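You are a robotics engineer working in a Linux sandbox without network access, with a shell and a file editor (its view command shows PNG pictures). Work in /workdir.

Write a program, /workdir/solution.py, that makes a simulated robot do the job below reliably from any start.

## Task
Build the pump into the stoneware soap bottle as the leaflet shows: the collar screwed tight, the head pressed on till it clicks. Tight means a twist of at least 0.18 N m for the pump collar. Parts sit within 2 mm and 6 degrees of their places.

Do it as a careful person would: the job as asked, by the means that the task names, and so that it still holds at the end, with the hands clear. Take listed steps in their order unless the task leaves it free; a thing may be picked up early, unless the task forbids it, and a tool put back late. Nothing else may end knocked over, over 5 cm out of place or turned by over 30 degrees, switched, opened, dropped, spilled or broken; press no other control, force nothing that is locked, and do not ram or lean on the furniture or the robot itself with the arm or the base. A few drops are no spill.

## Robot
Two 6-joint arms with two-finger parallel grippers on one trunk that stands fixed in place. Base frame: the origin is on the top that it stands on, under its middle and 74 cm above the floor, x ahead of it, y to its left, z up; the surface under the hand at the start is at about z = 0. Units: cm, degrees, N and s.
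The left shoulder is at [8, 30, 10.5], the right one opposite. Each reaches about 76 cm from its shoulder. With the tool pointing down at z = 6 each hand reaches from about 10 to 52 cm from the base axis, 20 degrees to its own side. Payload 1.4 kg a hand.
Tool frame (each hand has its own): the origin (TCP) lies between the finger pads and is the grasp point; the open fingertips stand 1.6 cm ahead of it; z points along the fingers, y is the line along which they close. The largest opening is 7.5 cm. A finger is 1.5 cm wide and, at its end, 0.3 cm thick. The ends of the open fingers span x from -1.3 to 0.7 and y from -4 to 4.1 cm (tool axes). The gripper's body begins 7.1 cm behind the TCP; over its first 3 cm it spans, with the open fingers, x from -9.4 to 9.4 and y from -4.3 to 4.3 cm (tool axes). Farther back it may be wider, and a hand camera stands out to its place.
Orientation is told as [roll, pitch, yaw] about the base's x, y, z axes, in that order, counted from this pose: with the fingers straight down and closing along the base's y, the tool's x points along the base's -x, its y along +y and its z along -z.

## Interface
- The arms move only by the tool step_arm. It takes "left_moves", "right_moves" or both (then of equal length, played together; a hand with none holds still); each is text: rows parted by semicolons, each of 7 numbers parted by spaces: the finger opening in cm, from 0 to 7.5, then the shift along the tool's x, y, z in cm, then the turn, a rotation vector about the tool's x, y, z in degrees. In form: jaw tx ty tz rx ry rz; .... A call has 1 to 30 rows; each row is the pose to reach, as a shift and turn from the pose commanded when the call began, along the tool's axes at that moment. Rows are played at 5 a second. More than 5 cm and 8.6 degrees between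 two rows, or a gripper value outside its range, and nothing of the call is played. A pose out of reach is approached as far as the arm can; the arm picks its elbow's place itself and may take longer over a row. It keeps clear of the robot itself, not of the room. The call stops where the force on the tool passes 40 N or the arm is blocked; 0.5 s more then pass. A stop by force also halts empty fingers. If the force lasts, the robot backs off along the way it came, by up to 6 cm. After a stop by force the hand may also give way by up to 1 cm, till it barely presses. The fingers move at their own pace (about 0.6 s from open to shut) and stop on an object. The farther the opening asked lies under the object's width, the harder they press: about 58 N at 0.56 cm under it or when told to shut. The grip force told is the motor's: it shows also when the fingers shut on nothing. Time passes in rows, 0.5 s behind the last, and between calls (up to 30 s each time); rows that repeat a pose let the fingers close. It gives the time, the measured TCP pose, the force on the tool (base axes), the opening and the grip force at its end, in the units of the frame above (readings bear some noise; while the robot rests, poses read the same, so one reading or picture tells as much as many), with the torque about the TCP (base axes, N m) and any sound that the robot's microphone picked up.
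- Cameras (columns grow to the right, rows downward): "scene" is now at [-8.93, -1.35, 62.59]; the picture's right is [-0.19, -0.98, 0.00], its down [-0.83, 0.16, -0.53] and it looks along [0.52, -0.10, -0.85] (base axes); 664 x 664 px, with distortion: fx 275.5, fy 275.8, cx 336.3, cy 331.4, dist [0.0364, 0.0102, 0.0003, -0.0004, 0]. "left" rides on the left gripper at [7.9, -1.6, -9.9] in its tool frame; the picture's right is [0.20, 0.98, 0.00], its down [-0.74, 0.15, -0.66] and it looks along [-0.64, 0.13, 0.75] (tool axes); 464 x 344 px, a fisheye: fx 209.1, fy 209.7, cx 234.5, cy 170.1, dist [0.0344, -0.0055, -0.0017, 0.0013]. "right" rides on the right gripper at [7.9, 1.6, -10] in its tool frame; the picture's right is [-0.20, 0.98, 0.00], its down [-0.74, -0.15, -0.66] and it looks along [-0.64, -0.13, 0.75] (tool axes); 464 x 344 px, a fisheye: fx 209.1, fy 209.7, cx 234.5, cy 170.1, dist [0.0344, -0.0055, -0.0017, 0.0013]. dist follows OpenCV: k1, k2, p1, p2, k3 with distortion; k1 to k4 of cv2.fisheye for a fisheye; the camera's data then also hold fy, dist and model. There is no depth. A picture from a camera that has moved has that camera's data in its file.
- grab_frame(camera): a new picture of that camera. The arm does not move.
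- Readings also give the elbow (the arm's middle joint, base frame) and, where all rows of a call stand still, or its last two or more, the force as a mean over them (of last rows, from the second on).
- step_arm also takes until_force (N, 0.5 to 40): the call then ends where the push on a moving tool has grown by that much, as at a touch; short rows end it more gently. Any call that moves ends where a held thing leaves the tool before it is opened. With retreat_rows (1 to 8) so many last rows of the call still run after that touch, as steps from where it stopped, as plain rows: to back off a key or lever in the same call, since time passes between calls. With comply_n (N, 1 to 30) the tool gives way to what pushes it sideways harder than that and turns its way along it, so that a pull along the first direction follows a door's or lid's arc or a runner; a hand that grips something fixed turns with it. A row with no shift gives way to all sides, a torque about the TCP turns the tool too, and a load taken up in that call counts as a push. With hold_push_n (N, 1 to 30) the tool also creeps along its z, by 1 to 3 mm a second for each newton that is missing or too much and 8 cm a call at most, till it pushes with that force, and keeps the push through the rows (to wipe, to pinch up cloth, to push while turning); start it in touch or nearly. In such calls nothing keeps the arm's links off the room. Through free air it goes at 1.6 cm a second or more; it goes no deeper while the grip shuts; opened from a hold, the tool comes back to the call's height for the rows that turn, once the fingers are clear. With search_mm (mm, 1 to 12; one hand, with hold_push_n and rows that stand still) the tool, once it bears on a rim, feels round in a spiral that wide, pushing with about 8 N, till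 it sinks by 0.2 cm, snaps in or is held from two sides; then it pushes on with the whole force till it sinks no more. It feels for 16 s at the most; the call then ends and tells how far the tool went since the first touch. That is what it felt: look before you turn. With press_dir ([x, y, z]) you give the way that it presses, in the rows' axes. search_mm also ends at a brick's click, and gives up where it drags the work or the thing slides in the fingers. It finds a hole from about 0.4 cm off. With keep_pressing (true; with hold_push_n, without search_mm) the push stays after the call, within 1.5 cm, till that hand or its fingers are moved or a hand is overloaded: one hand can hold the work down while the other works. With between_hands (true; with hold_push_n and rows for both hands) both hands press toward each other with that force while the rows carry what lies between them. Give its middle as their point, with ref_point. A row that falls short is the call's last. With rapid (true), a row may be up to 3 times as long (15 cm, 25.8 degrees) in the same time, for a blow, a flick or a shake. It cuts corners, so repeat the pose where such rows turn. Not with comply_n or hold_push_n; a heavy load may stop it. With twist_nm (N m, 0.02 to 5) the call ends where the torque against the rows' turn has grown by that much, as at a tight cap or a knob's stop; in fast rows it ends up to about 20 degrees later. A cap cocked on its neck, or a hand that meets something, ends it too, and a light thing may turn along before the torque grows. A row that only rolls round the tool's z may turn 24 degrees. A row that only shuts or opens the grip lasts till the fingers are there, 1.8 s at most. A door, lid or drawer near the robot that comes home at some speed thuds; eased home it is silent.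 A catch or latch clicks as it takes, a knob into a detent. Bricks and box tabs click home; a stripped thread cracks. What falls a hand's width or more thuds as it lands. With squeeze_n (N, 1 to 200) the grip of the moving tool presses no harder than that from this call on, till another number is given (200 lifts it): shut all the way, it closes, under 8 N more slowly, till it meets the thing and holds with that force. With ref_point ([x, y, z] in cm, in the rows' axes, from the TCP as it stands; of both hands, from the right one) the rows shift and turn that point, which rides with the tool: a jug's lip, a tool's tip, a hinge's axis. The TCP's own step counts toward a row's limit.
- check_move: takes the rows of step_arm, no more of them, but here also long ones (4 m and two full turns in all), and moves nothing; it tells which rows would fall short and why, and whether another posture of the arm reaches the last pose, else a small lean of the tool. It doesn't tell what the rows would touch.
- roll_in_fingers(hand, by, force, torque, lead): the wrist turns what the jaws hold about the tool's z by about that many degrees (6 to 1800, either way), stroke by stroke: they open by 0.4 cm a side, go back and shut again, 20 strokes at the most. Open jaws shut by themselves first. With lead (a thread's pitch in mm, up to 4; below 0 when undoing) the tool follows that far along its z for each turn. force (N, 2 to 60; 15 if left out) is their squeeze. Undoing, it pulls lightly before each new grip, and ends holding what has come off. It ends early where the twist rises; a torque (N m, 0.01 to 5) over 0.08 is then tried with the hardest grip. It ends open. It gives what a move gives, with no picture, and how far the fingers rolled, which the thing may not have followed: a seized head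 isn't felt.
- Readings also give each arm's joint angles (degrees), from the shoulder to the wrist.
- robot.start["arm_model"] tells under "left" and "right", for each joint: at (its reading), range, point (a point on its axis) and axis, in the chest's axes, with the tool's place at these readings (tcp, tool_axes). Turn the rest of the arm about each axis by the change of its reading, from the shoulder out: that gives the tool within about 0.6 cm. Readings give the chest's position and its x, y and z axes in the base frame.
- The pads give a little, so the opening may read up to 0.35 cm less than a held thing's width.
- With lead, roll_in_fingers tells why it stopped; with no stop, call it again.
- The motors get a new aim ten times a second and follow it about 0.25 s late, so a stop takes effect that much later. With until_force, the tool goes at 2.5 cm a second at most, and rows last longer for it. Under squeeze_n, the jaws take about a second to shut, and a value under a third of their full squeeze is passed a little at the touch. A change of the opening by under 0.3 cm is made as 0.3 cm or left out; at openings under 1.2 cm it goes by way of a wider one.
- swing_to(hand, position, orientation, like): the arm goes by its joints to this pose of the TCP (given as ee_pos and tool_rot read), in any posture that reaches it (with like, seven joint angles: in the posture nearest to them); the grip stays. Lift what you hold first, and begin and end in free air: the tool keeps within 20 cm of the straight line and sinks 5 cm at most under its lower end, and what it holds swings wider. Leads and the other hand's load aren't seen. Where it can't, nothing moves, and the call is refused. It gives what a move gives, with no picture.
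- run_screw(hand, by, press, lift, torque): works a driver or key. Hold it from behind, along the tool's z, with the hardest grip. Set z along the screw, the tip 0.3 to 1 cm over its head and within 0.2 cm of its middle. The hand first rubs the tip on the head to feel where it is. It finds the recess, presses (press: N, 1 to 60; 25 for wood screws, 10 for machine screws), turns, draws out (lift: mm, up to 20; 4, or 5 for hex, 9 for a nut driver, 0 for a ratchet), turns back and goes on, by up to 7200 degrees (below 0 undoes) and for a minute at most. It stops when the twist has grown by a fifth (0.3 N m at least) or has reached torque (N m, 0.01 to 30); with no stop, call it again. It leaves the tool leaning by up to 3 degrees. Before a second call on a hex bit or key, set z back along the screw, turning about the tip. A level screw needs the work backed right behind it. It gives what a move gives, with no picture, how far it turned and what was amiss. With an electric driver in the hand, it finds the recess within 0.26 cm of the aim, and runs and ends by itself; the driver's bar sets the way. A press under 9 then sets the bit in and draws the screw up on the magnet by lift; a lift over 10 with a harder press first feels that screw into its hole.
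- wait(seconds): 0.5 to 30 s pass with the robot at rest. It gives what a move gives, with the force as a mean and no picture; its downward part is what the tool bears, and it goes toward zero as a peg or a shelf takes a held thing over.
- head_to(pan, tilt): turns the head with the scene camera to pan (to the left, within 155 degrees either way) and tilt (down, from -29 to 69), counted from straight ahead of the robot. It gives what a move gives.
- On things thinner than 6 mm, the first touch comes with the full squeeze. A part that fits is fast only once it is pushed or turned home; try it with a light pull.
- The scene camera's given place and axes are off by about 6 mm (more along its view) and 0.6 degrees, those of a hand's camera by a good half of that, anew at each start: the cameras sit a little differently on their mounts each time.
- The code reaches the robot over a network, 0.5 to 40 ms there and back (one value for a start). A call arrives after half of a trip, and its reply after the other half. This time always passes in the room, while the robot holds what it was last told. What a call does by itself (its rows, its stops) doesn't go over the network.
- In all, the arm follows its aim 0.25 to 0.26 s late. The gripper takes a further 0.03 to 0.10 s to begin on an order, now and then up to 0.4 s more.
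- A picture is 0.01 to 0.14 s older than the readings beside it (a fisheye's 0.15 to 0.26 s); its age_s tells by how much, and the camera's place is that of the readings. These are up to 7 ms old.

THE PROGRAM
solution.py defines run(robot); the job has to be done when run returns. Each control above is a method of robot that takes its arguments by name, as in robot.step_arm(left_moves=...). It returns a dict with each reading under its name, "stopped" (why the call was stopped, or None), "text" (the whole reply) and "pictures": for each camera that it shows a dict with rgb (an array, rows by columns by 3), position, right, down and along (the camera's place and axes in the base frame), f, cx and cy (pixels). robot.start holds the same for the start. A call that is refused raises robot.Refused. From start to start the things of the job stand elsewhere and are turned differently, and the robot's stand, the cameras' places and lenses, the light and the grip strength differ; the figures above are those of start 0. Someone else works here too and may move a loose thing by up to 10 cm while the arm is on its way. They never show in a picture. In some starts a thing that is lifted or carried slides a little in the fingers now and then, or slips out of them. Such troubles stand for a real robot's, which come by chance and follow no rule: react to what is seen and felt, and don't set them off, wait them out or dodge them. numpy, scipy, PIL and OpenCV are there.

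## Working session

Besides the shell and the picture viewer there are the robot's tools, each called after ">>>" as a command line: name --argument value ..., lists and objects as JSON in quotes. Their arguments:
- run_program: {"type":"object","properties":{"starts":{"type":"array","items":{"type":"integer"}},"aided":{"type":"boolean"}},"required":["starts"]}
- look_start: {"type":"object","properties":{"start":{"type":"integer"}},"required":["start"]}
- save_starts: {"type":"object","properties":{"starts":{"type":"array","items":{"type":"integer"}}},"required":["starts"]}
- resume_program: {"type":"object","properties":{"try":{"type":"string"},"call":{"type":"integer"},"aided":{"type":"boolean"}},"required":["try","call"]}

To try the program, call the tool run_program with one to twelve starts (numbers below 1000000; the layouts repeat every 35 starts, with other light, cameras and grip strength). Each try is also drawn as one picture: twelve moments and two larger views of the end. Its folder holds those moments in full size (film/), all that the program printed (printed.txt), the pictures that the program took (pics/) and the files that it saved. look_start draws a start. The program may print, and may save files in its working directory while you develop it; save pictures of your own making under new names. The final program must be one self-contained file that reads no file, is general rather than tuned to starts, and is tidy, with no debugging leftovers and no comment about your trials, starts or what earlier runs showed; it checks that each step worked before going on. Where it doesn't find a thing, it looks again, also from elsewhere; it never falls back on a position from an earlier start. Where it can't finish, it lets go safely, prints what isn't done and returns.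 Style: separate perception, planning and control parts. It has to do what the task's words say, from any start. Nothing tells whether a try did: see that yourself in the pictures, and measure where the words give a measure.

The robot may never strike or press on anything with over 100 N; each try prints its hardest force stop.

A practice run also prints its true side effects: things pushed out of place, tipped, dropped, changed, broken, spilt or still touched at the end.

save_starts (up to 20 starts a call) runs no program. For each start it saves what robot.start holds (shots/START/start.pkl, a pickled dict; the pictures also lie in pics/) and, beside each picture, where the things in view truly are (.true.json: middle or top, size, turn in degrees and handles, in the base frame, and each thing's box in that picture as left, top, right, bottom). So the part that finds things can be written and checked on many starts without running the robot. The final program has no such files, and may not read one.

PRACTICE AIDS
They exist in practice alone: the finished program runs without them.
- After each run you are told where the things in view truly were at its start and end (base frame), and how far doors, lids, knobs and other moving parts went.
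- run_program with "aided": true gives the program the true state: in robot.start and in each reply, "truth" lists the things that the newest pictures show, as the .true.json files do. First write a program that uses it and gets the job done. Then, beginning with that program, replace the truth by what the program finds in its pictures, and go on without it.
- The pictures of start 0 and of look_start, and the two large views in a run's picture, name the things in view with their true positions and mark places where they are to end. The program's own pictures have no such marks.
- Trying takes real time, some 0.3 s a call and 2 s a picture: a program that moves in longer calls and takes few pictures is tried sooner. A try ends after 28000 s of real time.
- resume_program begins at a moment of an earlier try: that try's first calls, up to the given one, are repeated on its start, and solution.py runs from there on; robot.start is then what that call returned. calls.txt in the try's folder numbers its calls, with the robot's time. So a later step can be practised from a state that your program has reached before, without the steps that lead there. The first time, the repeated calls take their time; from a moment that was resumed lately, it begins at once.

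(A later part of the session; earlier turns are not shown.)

```bash
cd /workdir; ls; wc -l src/*.py dev/*.py; cat src/10_geometry.py src/20_shapes.py
```

```text
__pycache__
dev
pics
runs
shots
solution.py
src
start0
tmp
  167 src/10_geometry.py
  178 src/20_shapes.py
  185 src/30_vision.py
   73 src/31_kinds.py
   99 src/32_calibration.py
   72 src/34_eyes.py
  124 src/40_planning.py
   36 src/42_survey.py
  168 src/50_control.py
   74 dev/core.py
   22 dev/e2.py
   25 dev/e3.py
   18 dev/e4.py
   25 dev/e5.py
   23 dev/e6.py
   33 dev/harness.py
   48 dev/kin.py
   49 dev/loc.py
   15 dev/mont.py
   45 dev/s1.py
   53 dev/vis.py
   97 dev/xlib.py
 1629 total
import copy

import cv2
import numpy as np
from scipy.spatial import ConvexHull
from scipy.spatial.distance import cdist
from scipy.spatial.transform import Rotation

# ======================================================================================
# GEOMETRY: rigid poses (4 x 4 matrices) and the kinematics of the arms
# ======================================================================================

RAD = np.pi / 180
UP = np.array([0.0, 0.0, 1.0])
SIDE = {"left": 1, "right": -1}
OTHER = {"left": "right", "right": "left"}


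def unit(v):
    v = np.asarray(v, float)
    return v / (np.linalg.norm(v, axis=-1, keepdims=True) + 1e-12)


def rot(vector):
    """Rotation matrix of a rotation vector in degrees."""
    return cv2.Rodrigues(np.asarray(vector, float) * RAD)[0]


def rotvec(matrix):
    """Rotation vector, in degrees, of a rotation matrix."""
    m = matrix
    v = np.array([m[2, 1] - m[1, 2], m[0, 2] - m[2, 0], m[1, 0] - m[0, 1]]) / 2
    sine, cosine = np.linalg.norm(v), (np.trace(m[:3, :3]) - 1) / 2
    if sine < 1e-6 and cosine < 0:
        return cv2.Rodrigues(np.ascontiguousarray(m[:3, :3]))[0].ravel() / RAD
    return v * np.arctan2(sine, cosine) / max(sine, 1e-12) / RAD


def rot_x(angle):
    c, s = np.cos(angle * RAD), np.sin(angle * RAD)
    return np.array([[1, 0, 0], [0, c, -s], [0, s, c]])


def rot_y(angle):
    c, s = np.cos(angle * RAD), np.sin(angle * RAD)
    return np.array([[c, 0, s], [0, 1, 0], [-s, 0, c]])


def rot_z(angle):
    c, s = np.cos(angle * RAD), np.sin(angle * RAD)
    return np.array([[c, -s, 0], [s, c, 0], [0, 0, 1]])


def angle_between(a, b):
    return np.arccos(np.clip(unit(a) @ unit(b), -1, 1)) / RAD


def rot_between(a, b):
    """The smallest rotation that takes direction a to direction b."""
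    axis = np.cross(a, b)
    if np.linalg.norm(axis) < 1e-9:
        axis = np.cross(a, [0.6, 0.8, 0.0] if abs(unit(a)[2]) > 0.5 else UP)
    return rot(unit(axis) * angle_between(a, b))


def heading(v):
    return np.arctan2(v[1], v[0]) / RAD


def wrap(angle):
    return (angle + 180) % 360 - 180


def pose(position=(0, 0, 0), rotation=None):
    t = np.eye(4)
    t[:3, 3] = position
    if rotation is not None:
        t[:3, :3] = rotation
    return t


def inverse(t):
    return pose(-t[:3, :3].T @ t[:3, 3], t[:3, :3].T)


def apply(t, points):
    return np.asarray(points, float) @ t[:3, :3].T + t[:3, 3]


def shifted(t, shift):
    return pose(t[:3, 3] + shift, t[:3, :3])


def turned(t, rotation, about):
    return pose(about + rotation @ (t[:3, 3] - about), rotation @ t[:3, :3])


def moved(t, twist):
    """t shifted by twist[:3] and turned about its own origin by twist[3:], in base axes."""
    return pose(t[:3, 3] + twist[:3], rot(twist[3:]) @ t[:3, :3])


def difference(a, b):
    """The twist that moves pose b to pose a."""
    return np.r_[a[:3, 3] - b[:3, 3], rotvec(a[:3, :3] @ b[:3, :3].T)]


def twists_about(axes, points, origin):
    """Twists at origin (as columns) of turns by one degree about these lines."""
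    return np.hstack([np.cross(axes, origin - points) * RAD, axes]).T


JOINT_LOW = np.array([-148.0, -88, -88, -88, -88, -118])
JOINT_HIGH = np.array([148.0, 118, 85, 88, 88, 118])
TOOL_DOWN = np.diag([-1.0, 1.0, -1.0])
FLANGE_TO_TOOL = np.array([[0.0, 0, 1], [0, 1, 0], [-1, 0, 0]])
UPPER_ARM, FOREARM, WRIST = 26.4, np.array([24.5, 0, 6.0]), 7.4
WRIST_TO_TCP = np.array([4.4, 0, 16.63])


def shoulder(hand):
    return np.array([6.0, 30.0 * SIDE[hand], 10.5])


def chain(hand, q):
    """Points on the joints' axes, those axes, and the tool's pose."""
    r0 = rot_z(q[0])
    r1, r2, r3 = (r0 @ rot_y(a) for a in np.cumsum(q[1:4]))
    r4 = r3 @ rot_z(q[4])
    tool = r4 @ rot_x(q[5]) @ FLANGE_TO_TOOL
    points = shoulder(hand) + np.cumsum(
        [np.zeros(3), r0[:, 0] * 2, r1[:, 2] * UPPER_ARM, r2 @ FOREARM, r3[:, 0] * WRIST, np.zeros(3)], axis=0)
    axes = np.array([UP, r0[:, 1], r0[:, 1], r0[:, 1], r3[:, 2], r4[:, 0]])
    return points, axes, pose(points[5] + tool @ WRIST_TO_TCP, tool)


def forward(hand, q):
    return chain(hand, q)[2]


def backward(hand, t):
    """Joint angles of a tool pose (elbow up), or None beyond the arm's length."""
    wrist = t[:3, 3] - t[:3, :3] @ WRIST_TO_TCP - shoulder(hand)
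    yaw = heading(wrist)
    m = rot_z(-yaw) @ t[:3, :3] @ FLANGE_TO_TOOL.T
    pitch = np.arctan2(-m[2, 0], m[0, 0])
    out = np.hypot(wrist[0], wrist[1]) - 2 - WRIST * np.cos(pitch)
    up = wrist[2] + WRIST * np.sin(pitch)
    fore = np.hypot(FOREARM[0], FOREARM[2])
    cosine = (out ** 2 + up ** 2 - UPPER_ARM ** 2 - fore ** 2) / (2 * UPPER_ARM * fore)
    if abs(cosine) > 1:
        return None
    bend = np.arccos(cosine)
    lift = np.arctan2(out, up) - np.arctan2(fore * np.sin(bend), UPPER_ARM + fore * cosine)
    elbow = bend - np.arctan2(FOREARM[0], FOREARM[2])
    return np.array([yaw * RAD, lift, elbow, pitch - lift - elbow, np.arcsin(np.clip(m[1, 0], -1, 1)),
                     np.arctan2(-m[1, 2], m[1, 1])]) / RAD


def joint_margin(q):
    return -99.0 if q is None else min((q - JOINT_LOW).min(), (JOINT_HIGH - q).min())


def tool_axes(azimuth, lean):
    """Tool pointing down with its back (-x) towards azimuth; a positive lean swings the
    fingers that way and the camera under the hand, a negative one the camera over it."""
    return rot_z(azimuth) @ rot_y(-lean) @ TOOL_DOWN


# ======================================================================================
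# MODELS: the shapes of the things and of the gripper
# ======================================================================================


class Lathe:
    """A solid of revolution about the z axis of `frame`. The profile lists (radius, height)
    corners, going out along the bottom, up the outside and back in along the top."""

    CELL, BORDER = 0.02, 0.6

    def __init__(self, profile, frame=None):
        self.frame = np.eye(4) if frame is None else frame
        self.corners = np.array(profile, float)
        along = unit(np.roll(self.corners, -1, 0) - self.corners)
        self.faces = np.stack([along[:, 1], -along[:, 0]], 1)
        self.low = np.array([0, self.corners[:, 1].min() - self.BORDER])
        self.high = self.corners.max(0) + self.BORDER
        width, height = ((self.high - self.low) / self.CELL).astype(int) + 2
        inside = np.zeros((height, width), np.uint8)
        cv2.fillPoly(inside, [np.round((self.corners - self.low) / self.CELL).astype(np.int32)], 1)
        self.table = self.CELL * (cv2.distanceTransform(1 - inside, cv2.DIST_L2, 5)
                                  - cv2.distanceTransform(inside, cv2.DIST_L2, 5) + inside)

    def distance(self, points):
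        p = apply(inverse(self.frame), points)
        flat = np.stack([np.hypot(p[..., 0], p[..., 1]), p[..., 2]], -1)
        near = np.clip(flat, self.low, self.high)
        cell = np.round((near - self.low) / self.CELL).astype(int)
        return self.table[cell[..., 1], cell[..., 0]] + np.linalg.norm(flat - near, axis=-1)

    def outline(self, eye, step):
        """Points where the solid ends as seen from eye, and the outward normals there."""
        eye = apply(inverse(self.frame), eye)
        reach, towards = np.hypot(eye[0], eye[1]) + 1e-9, np.arctan2(eye[1], eye[0])
        rows = [np.zeros((0, 5))]
        for i, (r, z) in enumerate(self.corners):
            before, after = self.faces[i - 1], self.faces[i]
            if r > 0 and before[0] * after[1] > before[1] * after[0]:
                turn = np.linspace(-np.pi, np.pi, max(8, int(2 * np.pi * r / step)), endpoint=False)
                view = np.stack([reach * np.cos(turn) - r, np.full_like(turn, eye[2] - z)], 1)
                a, b = view @ before, view @ after
                normal = unit(np.abs(b)[:, None] * before + np.abs(a)[:, None] * after)
                rows.append(np.column_stack([np.tile([r, z], (len(turn), 1)), normal, turn])[a * b < 0])
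            end = self.corners[(i + 1) % len(self.corners)]
            if after[0] > 0.05:
                cosine = (after[0] * r + after[1] * (z - eye[2])) / (after[0] * reach)
                count = int(np.linalg.norm(end - [r, z]) / step + 0.5)
                if abs(cosine) < 1 and count:
                    line = [r, z] + (np.arange(count)[:, None] + 0.5) / count * (end - [r, z])
                    rows += [np.column_stack([line, np.tile([*after, side * np.arccos(cosine)], (count, 1))])
                             for side in (-1, 1)]
        r, z, out, up, turn = np.vstack(rows).T
        c, s = np.cos(turn + towards), np.sin(turn + towards)
        return (apply(self.frame, np.stack([r * c, r * s, z], 1)),
                np.stack([out * c, out * s, up], 1) @ self.frame[:3, :3].T)


class Hull:
    """The convex solid round some corners."""

    def __init__(self, corners):
        self.corners = np.array(corners, float)
        hull = ConvexHull(self.corners)
        self.planes = np.unique(hull.equations.round(6), axis=0)
        self.edges = [(self.corners[np.delete(hull.simplices[i], k)], hull.equations[[i, j]])
                      for i, row in enumerate(hull.neighbors) for k, j in enumerate(row) if i < j]

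    def distance(self, points):
        return (points @ self.planes[:, :3].T + self.planes[:, 3]).max(-1)

    def hides(self, eye, points, swell):
        start = self.planes[:, :3] @ eye + self.planes[:, 3] - swell
        rate = (points - eye) @ self.planes[:, :3].T + 1e-9
        cut = -start / rate
        return np.where(rate < 0, cut, 0).max(-1) < np.where(rate > 0, cut, 1).min(-1)

    def outline(self, eye, step):
        points, normals = [np.zeros((0, 3))], [np.zeros((0, 3))]
        for (start, end), planes in self.edges:
            a, b = planes[:, :3] @ eye + planes[:, 3]
            if a * b < 0:
                count = max(1, int(np.linalg.norm(end - start) / step))
                points.append(start + (np.arange(count)[:, None] + 0.5) / count * (end - start))
                normals.append(np.tile(unit(abs(b) * planes[0, :3] + abs(a) * planes[1, :3]), (count, 1)))
        return np.vstack(points), np.vstack(normals)


def loft(*sections):
    """The hull of rectangles, each given as (z, low x, high x, low y, high y)."""
    return Hull([(x, y, z) for z, x0, x1, y0, y1 in sections for x in (x0, x1) for y in (y0, y1)])


BOARD_HALF, BOARD_TOP, BOARD_BEVEL = np.array([14.0, 20.0]), 1.2, 0.3


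class Slab:
    """The work board: x across its depth, y along its width, with rounded edges."""

    def distance(self, points):
        d = np.abs(points - UP * BOARD_TOP / 2) - [*BOARD_HALF, BOARD_TOP / 2]
        return np.linalg.norm(np.maximum(d, 0), axis=-1) + np.minimum(d.max(-1), 0)

    def outline(self, eye, step):
        points, normals = [], []
        for axis, sign in ((0, 1), (0, -1), (1, 1), (1, -1)):
            out, along = np.eye(3)[axis] * sign, np.eye(3)[1 - axis]
            spine = out * (BOARD_HALF[axis] - BOARD_BEVEL) + UP * (BOARD_TOP - BOARD_BEVEL)
            if eye @ out > BOARD_HALF[axis]:
                spine[2] = BOARD_BEVEL - 0.08
            normal = unit(np.cross(along, eye - spine))
            normal *= np.sign(normal @ out)
            run = np.arange(1 - BOARD_HALF[1 - axis], BOARD_HALF[1 - axis] - 0.9, max(step, 0.6))
            points.append(spine + BOARD_BEVEL * normal + run[:, None] * along)
            normals.append(np.tile(normal, (len(run), 1)))
        return np.vstack(points), np.vstack(normals)


def rod(start, end, radius, count):
    """Spheres (x, y, z, radius) along a line."""
    return np.column_stack([np.linspace(start, end, count), np.full(count, radius)])


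def finger_spheres():
    rows = []
    for z, back in ((1.45, -0.7), (1.05, -1.1), (0.6, -1.55), (0.1, -2.0), (-0.5, -2.6), (-1.2, -3.3),
                    (-2.0, -4.1), (-2.9, -5.1), (-3.9, -7.0), (-5.2, -9.7)):
        r = np.interp(z, [-4.5, -1.0, 1.4], [1.05, 0.36, 0.15])
        rows.append(rod([back + r, r, z], [0.68 - r, r, z], r, int((0.68 - back) / max(0.45, 1.3 * r)) + 1))
    return np.vstack(rows)


FINGER_SPHERES = finger_spheres()
FINGER_TIP = [(1.38, -0.43, 0.65, 0, 0.29), (-1.0, -2.56, 0.65, 0.05, 0.69)]
FINGER_ROOT = [(-1.0, -2.56, 0.65, 0.05, 0.69), (-4.0, -5.25, 0.65, 0.26, 1.87)]
FINGER_HULLS = [loft(*FINGER_TIP), loft(*FINGER_ROOT, (-5.7, -9.5, 0.65, 0.3, 2.25))]
PALM_HULL = loft((-5.5, -9.7, 0.7, -4.6, 4.6), (-8.6, -9.7, 0.7, -4.6, 4.6))


def gripper_spheres(hand, gap):
    finger = FINGER_SPHERES + [0, gap / 2, 0, 0]
    wide = max(4.4, gap / 2 + 2.3) - 1.5
    camera = [7.9, -1.6 * SIDE[hand], -10.7]
    return np.vstack([finger, finger * [1, -1, 1, 1], rod([-4.4, 0, -9.5], [-4.4, 0, -18], 3.1, 4),
                      *[rod([x, -wide, -6.9], [x, wide, -6.9], 1.9, 4) for x in (-8, -5.7, -3.4, -1.1)],
                      rod([0, 0, -11.6], camera, 0.8, 6), [[*camera, 1.7]]])


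class Figure:
    """An arm as it stands at joint angles q, as spheres; `load` adds spheres in the tool's frame."""

    def __init__(self, hand, base, q, gap, load=None):
        points, axes, tool = chain(hand, q)
        points, axes = apply(base, points), axes @ base[:3, :3].T
        self.tool, self.gap = base @ tool, gap
        hand_part = gripper_spheres(hand, gap)
        if load is not None:
            hand_part = np.vstack([load, hand_part])
        hand_part[:, :3] = apply(self.tool, hand_part[:, :3])
        self.links = np.vstack([rod(points[4] + axes[4] * 3.5, points[4] + axes[4] * 6.5, 3.5, 2),
                                rod(points[2], points[3], 4.2, 7), rod(points[3], points[4], 3.6, 3)[1:]])
        self.spheres = np.vstack([hand_part, self.links])
        self.upper_arm = rod(points[1], points[2], 5.0, 6)

    def hides(self, eye, points):
        local_eye, local = apply(inverse(self.tool), eye), apply(inverse(self.tool), points)
        hidden = PALM_HULL.hides(local_eye, local, 0.1)
        for flip in ([1, 1, 1], [1, -1, 1]):
            for hull in FINGER_HULLS:
                hidden |= hull.hides(local_eye * flip - [0, self.gap / 2, 0],
                                     local * flip - [0, self.gap / 2, 0], 0.06)
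        bulky = np.vstack([self.spheres[self.spheres[:, 3] > 2], self.spheres[-12:-11], self.upper_arm])
        bulky = bulky[np.linalg.norm(bulky[:, :3] - eye, axis=1) > bulky[:, 3] + 0.5]
        ahead = unit(points - eye) @ (bulky[:, :3] - eye).T
        crossed = (((bulky[:, :3] - eye) ** 2).sum(1) - ahead ** 2 < bulky[:, 3] ** 2) & (ahead > 0)
        return hidden | (crossed & (ahead < np.linalg.norm(points - eye, axis=-1, keepdims=True))).any(-1)
```

```bash
cd /workdir; cat src/30_vision.py src/31_kinds.py
```

```text
# ======================================================================================
# PERCEPTION 1: pictures, and fitting known shapes to their edges
# ======================================================================================


def spread(shift, turn):
    """Covariance of a pose with these deviations in cm and degrees."""
    return np.diag(np.r_[np.ones(3) * shift, np.ones(3) * turn] ** 2)


class Picture:
    """A picture with its lens and the camera's pose, which is known to within `cov`."""

    def __init__(self, data):
        self.rgb = np.ascontiguousarray(data["rgb"], np.float32)
        self.focal = np.array([data["f"], data["fy"]])
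        self.centre = np.array([data["cx"], data["cy"]])
        self.dist = data["dist"]
        self.fisheye = data["model"] == "fisheye"
        u, _, vt = np.linalg.svd(np.column_stack([data["right"], data["down"], data["along"]]))
        self.pose = pose(data["position"], u @ vt)
        self.cov = spread(0.8, 0.8)
        self.screens = []

    @property
    def eye(self):
        return self.pose[:3, 3]

    def _lens(self, p):
        k = self.dist
        if self.fisheye:
            r = np.hypot(p[..., 0], p[..., 1]) + 1e-9
            t = np.arctan2(r, p[..., 2])
            return p[..., :2] * (t * np.polyval([k[3], k[2], k[1], k[0], 1], t * t) / r)[..., None]
        x, y = np.moveaxis(p[..., :2] / np.maximum(p[..., 2:], 1e-3), -1, 0)
        r2 = x * x + y * y
        gain = np.polyval([k[4], k[1], k[0], 1], r2)
        return np.stack([x * gain + 2 * k[2] * x * y + k[3] * (r2 + 2 * x * x),
                         y * gain + 2 * k[3] * x * y + k[2] * (r2 + 2 * y * y)], -1)

    def project(self, points):
        return self._lens((points - self.eye) @ self.pose[:3, :3]) * self.focal + self.centre

    def covers(self, pixels, border=3):
        inside = ((pixels > border) & (pixels < np.array(self.rgb.shape[1::-1]) - 1 - border)).all(-1)
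        if self.fisheye:
            inside &= np.linalg.norm(pixels - self.centre, axis=-1) < 231 - border
        return inside

    def sees(self, points, border=3):
        """Which points are in the picture and not behind the robot's hands."""
        seen = self.covers(self.project(points), border)
        for screen in self.screens:
            seen &= ~screen.hides(self.eye, points)
        return seen

    def sample(self, pixels, image=None):
        image = self.rgb if image is None else image
        flat = np.clip(pixels, -9, 9999).reshape(-1, 2).astype(np.float32)
        rows = np.resize(flat, (len(flat) // 1024 + 1, 1024, 2)) if len(flat) else np.zeros((1, 1, 2), np.float32)
        values = cv2.remap(image, rows, None, cv2.INTER_LINEAR, borderMode=cv2.BORDER_REPLICATE)
        return values.reshape(-1, *image.shape[2:])[:len(flat)].reshape(pixels.shape[:-1] + image.shape[2:])

    def across(self, points, normals, offsets):
        """Colours along the normals of an outline, at these offsets in pixels."""
        start = self.project(points)
        size = np.linalg.norm(points - self.eye, axis=1, keepdims=True) / self.focal[0]
        out = self.project(points + normals * size) - start
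        line = start[:, None] + offsets[:, None] * out[:, None]
        side = unit(out[:, None, ::-1] * [1, -1])
        return sum(self.sample(line + k * side) for k in (-0.8, 0, 0.8)) / 3


class Thing:
    """Something of a known kind at a pose, which is known to within `cov`."""

    def __init__(self, kind, at, cov=None):
        self.kind, self.pose = kind, np.array(at, float)
        self.cov = spread(0.5, 10) if cov is None else cov

    @property
    def position(self):
        return self.pose[:3, 3]

    @property
    def axis(self):
        return self.pose[:3, 2]

    def distance(self, points):
        local = apply(inverse(self.pose), points)
        return np.min([solid.distance(local) for solid in self.kind.solids], axis=0)

    def hides(self, eye, points, start=0.12):
        """Which points lie behind this thing as seen from eye."""
        rays = unit(eye - points)
        middle = apply(self.pose, self.kind.middle) - points
        ahead = (middle * rays).sum(-1)
        near = (np.linalg.norm(middle - ahead[..., None] * rays, axis=-1) < self.kind.radius) \
            & (ahead > -self.kind.radius)
        points, rays = points[near], rays[near]
        way = np.maximum(ahead[near] - self.kind.radius, start)
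        inside = np.zeros(len(way), bool)
        for _ in range(16):
            gap = self.distance(points + way[:, None] * rays)
            inside |= gap < -0.025
            way += np.maximum(gap, 0.1)
        near[near] = inside
        return near

    def outline(self, picture, others=(), spacing=2.0):
        """The visible points of the outline in a picture, and their normals."""
        step = spacing * np.linalg.norm(picture.eye - self.position) / picture.focal[0]
        eye = apply(inverse(self.pose), picture.eye)
        points, normals = map(np.vstack, zip(*[solid.outline(eye, step) for solid in self.kind.solids]))
        points, normals = apply(self.pose, points), normals @ self.pose[:3, :3].T
        probes = points + normals * 0.04
        seen = picture.sees(probes)
        for thing in (self, *others):
            seen[seen] = ~thing.hides(picture.eye, probes[seen])
        return points[seen], normals[seen]


def find_edges(picture, kind, points, normals, reach):
    """How many pixels farther out each point's edge really lies, and how clear it is (0 to 1)."""
    offsets = np.arange(-reach - 2.5, reach + 2.6, 0.5)
    colours = picture.across(points, normals, offsets)
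    middle = offsets[5:-5]
    inner, outer = colours[:, 1:-9], colours[:, 9:-1]
    tone = np.sqrt(colours + 10)
    slope = np.linalg.norm(tone[:, 2:] - tone[:, :-2], axis=2)
    peak = slope[:, 4:-4]
    clear = peak / (peak + kind.contrast) * kind.borders(picture, inner, outer)
    clear *= (peak >= slope[:, 3:-5]) & (peak >= slope[:, 5:-3])
    best = (clear * np.exp(-0.4 * (middle / reach) ** 2)).argmax(1)
    rows = np.arange(len(points))
    window = colours[rows[:, None], best[:, None] + np.arange(2, 9)]
    change = np.diff(window, axis=1)
    weight = np.maximum((change * unit(change[:, 2] + change[:, 3])[:, None]).sum(2), 0) ** 2 + 1e-9
    return middle[best] + weight @ np.arange(-1.25, 1.3, 0.5) / weight.sum(1), clear[rows, best]


def edge_rates(picture, points, normals, origin):
    """Pixels that each edge point moves outward for a twist of its body about origin."""
    scale = picture.focal[0] / np.linalg.norm(points - picture.eye, axis=1, keepdims=True)
    return np.hstack([normals, np.cross(points - origin, normals) * RAD]) * scale


def fit(things, pictures, reaches=(6, 4, 3, 2, 2), others=()):
    """Moves things and cameras, each within its covariance, till outlines lie on edges.
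    Each thing is told its `support`: the share of its outline that was found."""
    bodies = [*things, *pictures]
    first = [body.pose for body in bodies]
    size = 6 * len(bodies)
    prior = np.zeros((size, size))
    for i, body in enumerate(bodies):
        prior[6 * i:6 * i + 6, 6 * i:6 * i + 6] = np.linalg.inv(body.cov + 1e-10 * np.eye(6))
    for reach in reaches:
        rates, offsets, clear, owner = [], [], [], []
        for i, thing in enumerate(things):
            screens = [t for t in (*things, *others) if t is not thing and t.kind.opaque]
            for j, picture in enumerate(pictures, len(things)):
                points, normals = thing.outline(picture, screens)
                offset, clarity = find_edges(picture, thing.kind, points, normals, reach)
                rate = np.zeros((len(points), size))
                rate[:, 6 * i:6 * i + 6] = edge_rates(picture, points, normals, thing.position)
                rate[:, 6 * j:6 * j + 6] = -edge_rates(picture, points, normals, picture.eye)
                rates.append(rate), offsets.append(offset), clear.append(clarity), owner.append([i] * len(points))
        rates, offsets, clear, owner = map(np.concatenate, (rates, offsets, clear, owner))
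        away = np.concatenate([difference(body.pose, start) for body, start in zip(bodies, first)])
        step = np.zeros(size)
        for width in np.array([1.0, 0.7, 0.5, 0.35, 0.3, 0.3]) * reach:
            weight = clear ** 2 / (1 + ((offsets - rates @ step) / width) ** 2) ** 1.5 / (0.6 + reach / 10) ** 2
            information = (rates.T * weight) @ rates + prior
            step = np.linalg.solve(information, (rates.T * weight) @ offsets - prior @ away)
        for i, body in enumerate(bodies):
            body.pose = moved(body.pose, step[6 * i:6 * i + 6])
    cov = np.linalg.inv(information)
    found = (np.abs(offsets - rates @ step) < 0.9) & (clear > 0.3)
    for i, body in enumerate(bodies):
        body.cov = cov[6 * i:6 * i + 6, 6 * i:6 * i + 6]
    for i, thing in enumerate(things):
        thing.points = int((owner == i).sum())
        thing.support = found[owner == i].sum() / (thing.points + 3)


def soft(value, width):
    """0 well below zero, 1 well above it."""
    return 0.5 + 0.5 * np.tanh(value / width)


def blueness(rgb):
    return np.log((rgb[..., 2] + 8) / (rgb[..., 0] + 8))


def board_borders(picture, inner, outer):
    return (soft(blueness(inner) + 0.03, 0.06) * soft(-0.08 - blueness(outer), 0.06)
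            * soft(blueness(inner) - blueness(outer) - 0.25, 0.08)
            * soft(np.minimum(inner.max(-1), outer.max(-1)) - 50, 10))


class Kind:
    """What is known of a thing: its solids, and how its edges look."""

    def __init__(self, name, solids, middle, radius, borders, contrast=0.3, opaque=True):
        self.name, self.solids, self.borders = name, solids, borders
        self.middle, self.radius, self.contrast, self.opaque = np.array(middle, float), radius, contrast, opaque
        self.spheres = np.array([[*middle, radius]], float)


BOARD = Kind("board", [Slab()], [0, 0, 0.6], 24.5, board_borders, 0.2)


def any_borders(picture, inner, outer):
    return 1.0


def finger_borders(picture, inner, outer):
    return soft(outer.max(-1) / (inner.max(-1) + 10) - 1.35, 0.15) * soft(120 - inner.max(-1), 15)


def tube(start, end, radius):
    """A closed cylinder between two points."""
    start, end = np.array(start, float), np.array(end, float)
    length = np.linalg.norm(end - start)
    return Lathe([(0, 0), (radius, 0), (radius, length), (0, length)], pose(start, rot_between(UP, end - start)))


BOTTLE = Kind("bottle", [Lathe([(0, 0), (2.7, 0), (2.9, 0.2), (2.9, 7.7), (2.8, 8.2), (2.5, 8.6), (2.0, 8.78),
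                                (1.42, 8.85), (1.46, 10.3), (1.38, 10.4), (1.1, 10.4), (1.1, 6), (0, 6)])],
              [0, 0, 5.2], 6.0, any_borders)
GASKET = Kind("gasket", [Lathe([(1.1, 0), (1.4, 0), (1.46, 0.07), (1.46, 0.23), (1.4, 0.3), (1.1, 0.3), (1.05, 0.23),
                                (1.05, 0.07)])], [0, 0, 0.15], 1.5, any_borders)
BARREL = Kind("barrel", [Lathe([(0, -10), (0.3, -10), (0.3, -4.8), (1.0, -4.3), (1.0, 0), (1.45, 0), (1.45, 0.3),
                                (1.1, 0.3), (1.1, 0.8), (0.8, 0.8), (0.8, -3), (0, -3)])], [0, 0, -4.6], 5.6, any_borders)
BALL = Kind("ball", [Lathe([(0.58 * np.sin(a), -0.58 * np.cos(a)) for a in np.linspace(0, np.pi, 13)])],
            [0, 0, 0], 0.6, any_borders)
SPRING = Kind("spring", [tube([0, 0, 0], [0, 0, 2.2], 0.72)], [0, 0, 1.1], 1.35, any_borders, opaque=False)
PISTON = Kind("piston", [Lathe([(0, 0), (0.68, 0), (0.75, 0.07), (0.75, 0.8), (0.7, 0.85), (0.49, 0.85), (0.49, 3.5),
                                (0.42, 3.58), (0, 3.58)])], [0, 0, 1.8], 2.0, any_borders)
COLLAR = Kind("collar", [Lathe([(1.5, 0), (1.82, 0), (1.87, 0.05), (1.87, 1.5), (1.84, 2.5), (1.78, 2.57), (1.25, 2.57),
                                (1.25, 2.85), (0.55, 2.85), (0.55, 2.3), (1.5, 2.3)])], [0, 0, 1.45], 2.4, any_borders)
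HEAD = Kind("head", [Lathe([(0.5, 0), (0.8, 0), (0.8, 0.9), (1.15, 0.9), (1.3, 1.05), (1.3, 1.95), (1.1, 2.2), (0, 2.2),
                            (0, 0.9), (0.5, 0.9)]),
                     tube([1.2, 0, 1.6], [3.8, 0, 1.6], 0.32), tube([3.7, 0, 1.65], [4.2, 0, 1.2], 0.32)],
            [1.5, 0, 1.2], 3.1, any_borders)


def peg(radius, height):
    return Kind("peg", [tube([0, 0, 0], [0, 0, height], radius)], [0, 0, height / 2],
                np.hypot(radius, height / 2), any_borders)


BLOCK = Kind("block", [loft((0, -2, 2, -2, 2), (3.6, -2, 2, -2, 2))], [0, 0, 1.8], 3.4, any_borders)
GASKET_SEAT, BALL_SEAT = np.array([-5.5, 7.5, 2.1]), np.array([-6.0, -8.0, 2.9])
FIXTURES = [(BLOCK, (6, 13)), (peg(1.12, 0.9), GASKET_SEAT[:2]), (peg(0.6, 1.15), BALL_SEAT[:2]),
            (peg(0.45, 1.2), (-4.5, 14)), (peg(0.45, 1.2), (5.5, -14))]
```

```bash
cd /workdir; cat src/32_calibration.py src/34_eyes.py
```

```text
# ======================================================================================
# PERCEPTION 2: where the hands and their cameras truly are
# ======================================================================================

CAMERA_MOUNT = {"left": pose([7.91, -1.64, -10.0], rot([-34.36, -27.96, 74.69])),
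                "right": pose([7.88, 1.63, -9.92], rot([-29.50, -36.24, 96.81]))}
STIFFNESS = np.array([1.4, 1.4, 1.4, 0.17, 0.17, 0.17])  # N m a degree
PLAY_TORQUE = np.array([0.3, 0.3, 0.3, 0.1, 0.1, 0.1])  # N m that take up a joint's play


def weight_torques(hand, q):
    points, axes, tool = chain(hand, q)
    middles = np.vstack([points[0], (points[1:4] + points[2:5]) / 2, points[4], apply(tool, [-3.5, 0, -9])])
    masses = np.triu(np.tile([0, 1.47, 0.98, 0.47, 0.4, 0.7], (6, 1)))
    levers = masses @ middles - masses.sum(1, keepdims=True) * points
    return (np.cross(levers, -0.0981 * UP) * axes).sum(1)


class Calibration:
    """Learns from pictures of the board how an arm differs from its readings: the seat of its
    base and of its camera, and each joint's offset, sag and play. `lag` is command less reading."""

    MEAN = np.r_[0, 0, -0.35, 0, -0.9, np.zeros(13), 0, 0.04, 0.03, 0.25, 0.25, 0.2, 0.18, 0.15, 0.1, 0.15, 0.17, 0.25]
    DEVIATION = np.r_[[0.9] * 6, [0.22] * 6, 0.6, 0.8, 0.9, 2.5, 2.5, 2.5,
                      0.01, 0.05, 0.08, 0.18, 0.18, 0.18, 0.06, 0.12, 0.1, 0.07, 0.07, 0.1]

    def __init__(self, hand):
        self.hand = hand
        self.values = self.MEAN.copy()
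        self.cov = np.diag(self.DEVIATION ** 2)
        self.sightings, self.finger_sightings = [], []

    @property
    def base(self):
        return pose(shoulder(self.hand) + self.values[:3], rot(self.values[3:6])) @ pose(-shoulder(self.hand))

    @property
    def mount(self):
        return moved(CAMERA_MOUNT[self.hand], self.values[6:12])

    def _terms(self, q, lag):
        weight = weight_torques(self.hand, q)
        return np.hstack([np.eye(6), np.diag(weight), np.diag(np.tanh((weight - STIFFNESS * lag) / PLAY_TORQUE))])

    def errors(self, q, lag):
        """True joint angles less their readings."""
        return self._terms(q, lag) @ self.values[12:]

    def tool(self, q, lag):
        return self.base @ forward(self.hand, q + self.errors(q, lag))

    def _camera(self, q, terms):
        points, axes, tool = chain(self.hand, q + terms @ self.values[12:])
        base = self.base
        points, axes, tool = apply(base, points), axes @ base[:3, :3].T, base @ tool
        camera = tool @ self.mount
        by_joint = twists_about(axes, points, camera[:3, 3])
        rates = np.hstack([np.eye(6, 3), twists_about(np.eye(3), points[:1], camera[:3, 3]),
                           np.kron(np.eye(2), tool[:3, :3]), by_joint @ terms])
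        return camera, rates, by_joint @ by_joint.T * 0.06 ** 2 + spread(0.01, 0.02)

    def camera(self, q, lag):
        """The camera's pose and its covariance."""
        camera, rates, scatter = self._camera(q, self._terms(q, lag))
        return camera, rates @ self.cov @ rates.T + scatter

    @staticmethod
    def _evidence(picture, expected, cov):
        """What a fit has added to a camera's expected pose: a matrix and a vector of information."""
        before = np.linalg.inv(cov)
        return picture.pose, np.linalg.inv(picture.cov) - before, before @ difference(picture.pose, expected)

    def learn_board(self, q, lag, picture, expected, cov):
        self.sightings.append((q, self._terms(q, lag), *self._evidence(picture, expected, cov)))
        self._solve()

    def learn_fingers(self, picture, expected, cov):
        self.finger_sightings.append(self._evidence(picture, expected, cov))
        self._solve()

    def _solve(self):
        for _ in range(3 if len(self.sightings) < 8 else 1):
            information = np.diag(self.DEVIATION ** -2.0)
            pull = information @ (self.MEAN - self.values)
            for seen, matrix, vector in self.finger_sightings:
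                share = 1 / len(self.finger_sightings)
                information[6:12, 6:12] += share * matrix
                pull[6:12] += share * (vector - matrix @ difference(self.mount, seen))
            for q, terms, seen, matrix, vector in self.sightings:
                camera, rates, scatter = self._camera(q, terms)
                soften = np.linalg.inv(np.eye(6) + matrix @ scatter)
                force = soften @ (vector - matrix @ difference(camera, seen))
                trust = 1 if len(self.sightings) < 8 else 1 / (1 + force @ scatter @ force / 15)
                information += trust * rates.T @ soften @ matrix @ rates
                pull += trust * rates.T @ force
            self.cov = np.linalg.inv(information)
            self.values = self.values + self.cov @ pull


class Eyes:
    """Takes pictures and pins each of them to the board, whose place defines the world."""

    def __init__(self, link):
        self.link, self.arms = link, link.arms
        self.room = None
        self.scene = None

    def find_board(self, picture):
        """The largest blue patch on the table, as a board with its long side facing the robot."""
        x, y = np.meshgrid(np.arange(5, 65, 0.25), np.arange(-45, 45, 0.25), indexing="ij")
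        colours = picture.sample(picture.project(np.stack([x, y, np.full_like(x, BOARD_TOP)], -1)))
        blue = (blueness(colours) > 0.04) & (colours.max(-1) > 50)
        blue = cv2.morphologyEx(blue.astype(np.uint8), cv2.MORPH_OPEN, np.ones((9, 9)))
        count, labels, stats, _ = cv2.connectedComponentsWithStats(blue)
        if count < 2:
            return None
        patch = labels == 1 + stats[1:, cv2.CC_STAT_AREA].argmax()
        middle, size, turn = cv2.minAreaRect(np.column_stack([x[patch], y[patch]]).astype(np.float32))
        turn = wrap(2 * (turn + 90 * (size[0] > size[1]))) / 2
        board = Thing(BOARD, pose([*middle, 0], rot_z(turn)), spread([2, 2, 0], [0, 0, 5]))
        fit([board], [picture], (10, 6, 4, 2, 2))
        board.cov = spread(0, 0)
        return board if board.support > 0.3 else None

    def look(self, camera):
        return self.develop(camera, self.link.call("grab_frame", camera=camera)["pictures"][camera])

    def develop(self, camera, data):
        picture = Picture(data)
        picture.camera = camera
        arm = self.arms.get(camera)
        if arm:
            arm.reading = backward(camera, picture.pose @ inverse(CAMERA_MOUNT[camera]))
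            arm.update()
            picture.pose, picture.cov = arm.calibration.camera(arm.reading, arm.lag)
        elif self.scene is not None and np.allclose(self.scene[0], picture.pose, atol=0.05):
            picture.pose, picture.cov = self.scene[1], self.scene[2] + spread(0.02, 0.02)
        given, cov = picture.pose, picture.cov
        picture.screens = [each.standing for each in self.arms.values()]
        doubt = 3.6 * np.sqrt(4 * np.trace(cov[:3, :3]) + np.trace(cov[3:, 3:]))
        reaches = (30, 20, 10, 5, 3, 2) if doubt > 2.5 and arm else (10, 5, 3, 2) if doubt > 1.2 else (5, 2)
        board = self.room.board
        fit([board], [picture], reaches, self.room.obstacles())
        if board.support * board.points < 20:
            picture.pose, picture.cov = given, cov
        elif arm:
            arm.calibration.learn_board(arm.reading, arm.lag, picture, given, cov)
            arm.update()
        else:
            self.scene = Picture(data).pose, picture.pose, picture.cov
        picture.screens = [each.standing for each in self.arms.values()]
        if arm:
            picture.tool = picture.pose @ inverse(arm.calibration.mount)
        return picture

    def learn_fingers(self, picture):
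        """Corrects the camera's seat on the hand by where the empty fingers show."""
        arm = self.arms[picture.camera]
        hulls = [loft(*[(z, x0, x1, side * (y0 + arm.gap / 2), side * (y1 + arm.gap / 2))
                        for z, x0, x1, y0, y1 in sections])
                 for side in (1, -1) for sections in (FINGER_TIP, FINGER_ROOT)]
        fingers = Thing(Kind("fingers", hulls, [0, 0, 0], 9, finger_borders), np.eye(4), spread(0.02, 0.2))
        view = copy.copy(picture)
        expected, cov = arm.calibration.mount, spread(0.25, 0.25)
        view.pose, view.cov, view.screens = expected, cov, []
        fit([fingers], [view], (8, 5, 3, 2))
        if fingers.support > 0.4:
            arm.calibration.learn_fingers(view, expected, cov)
            arm.update()
```

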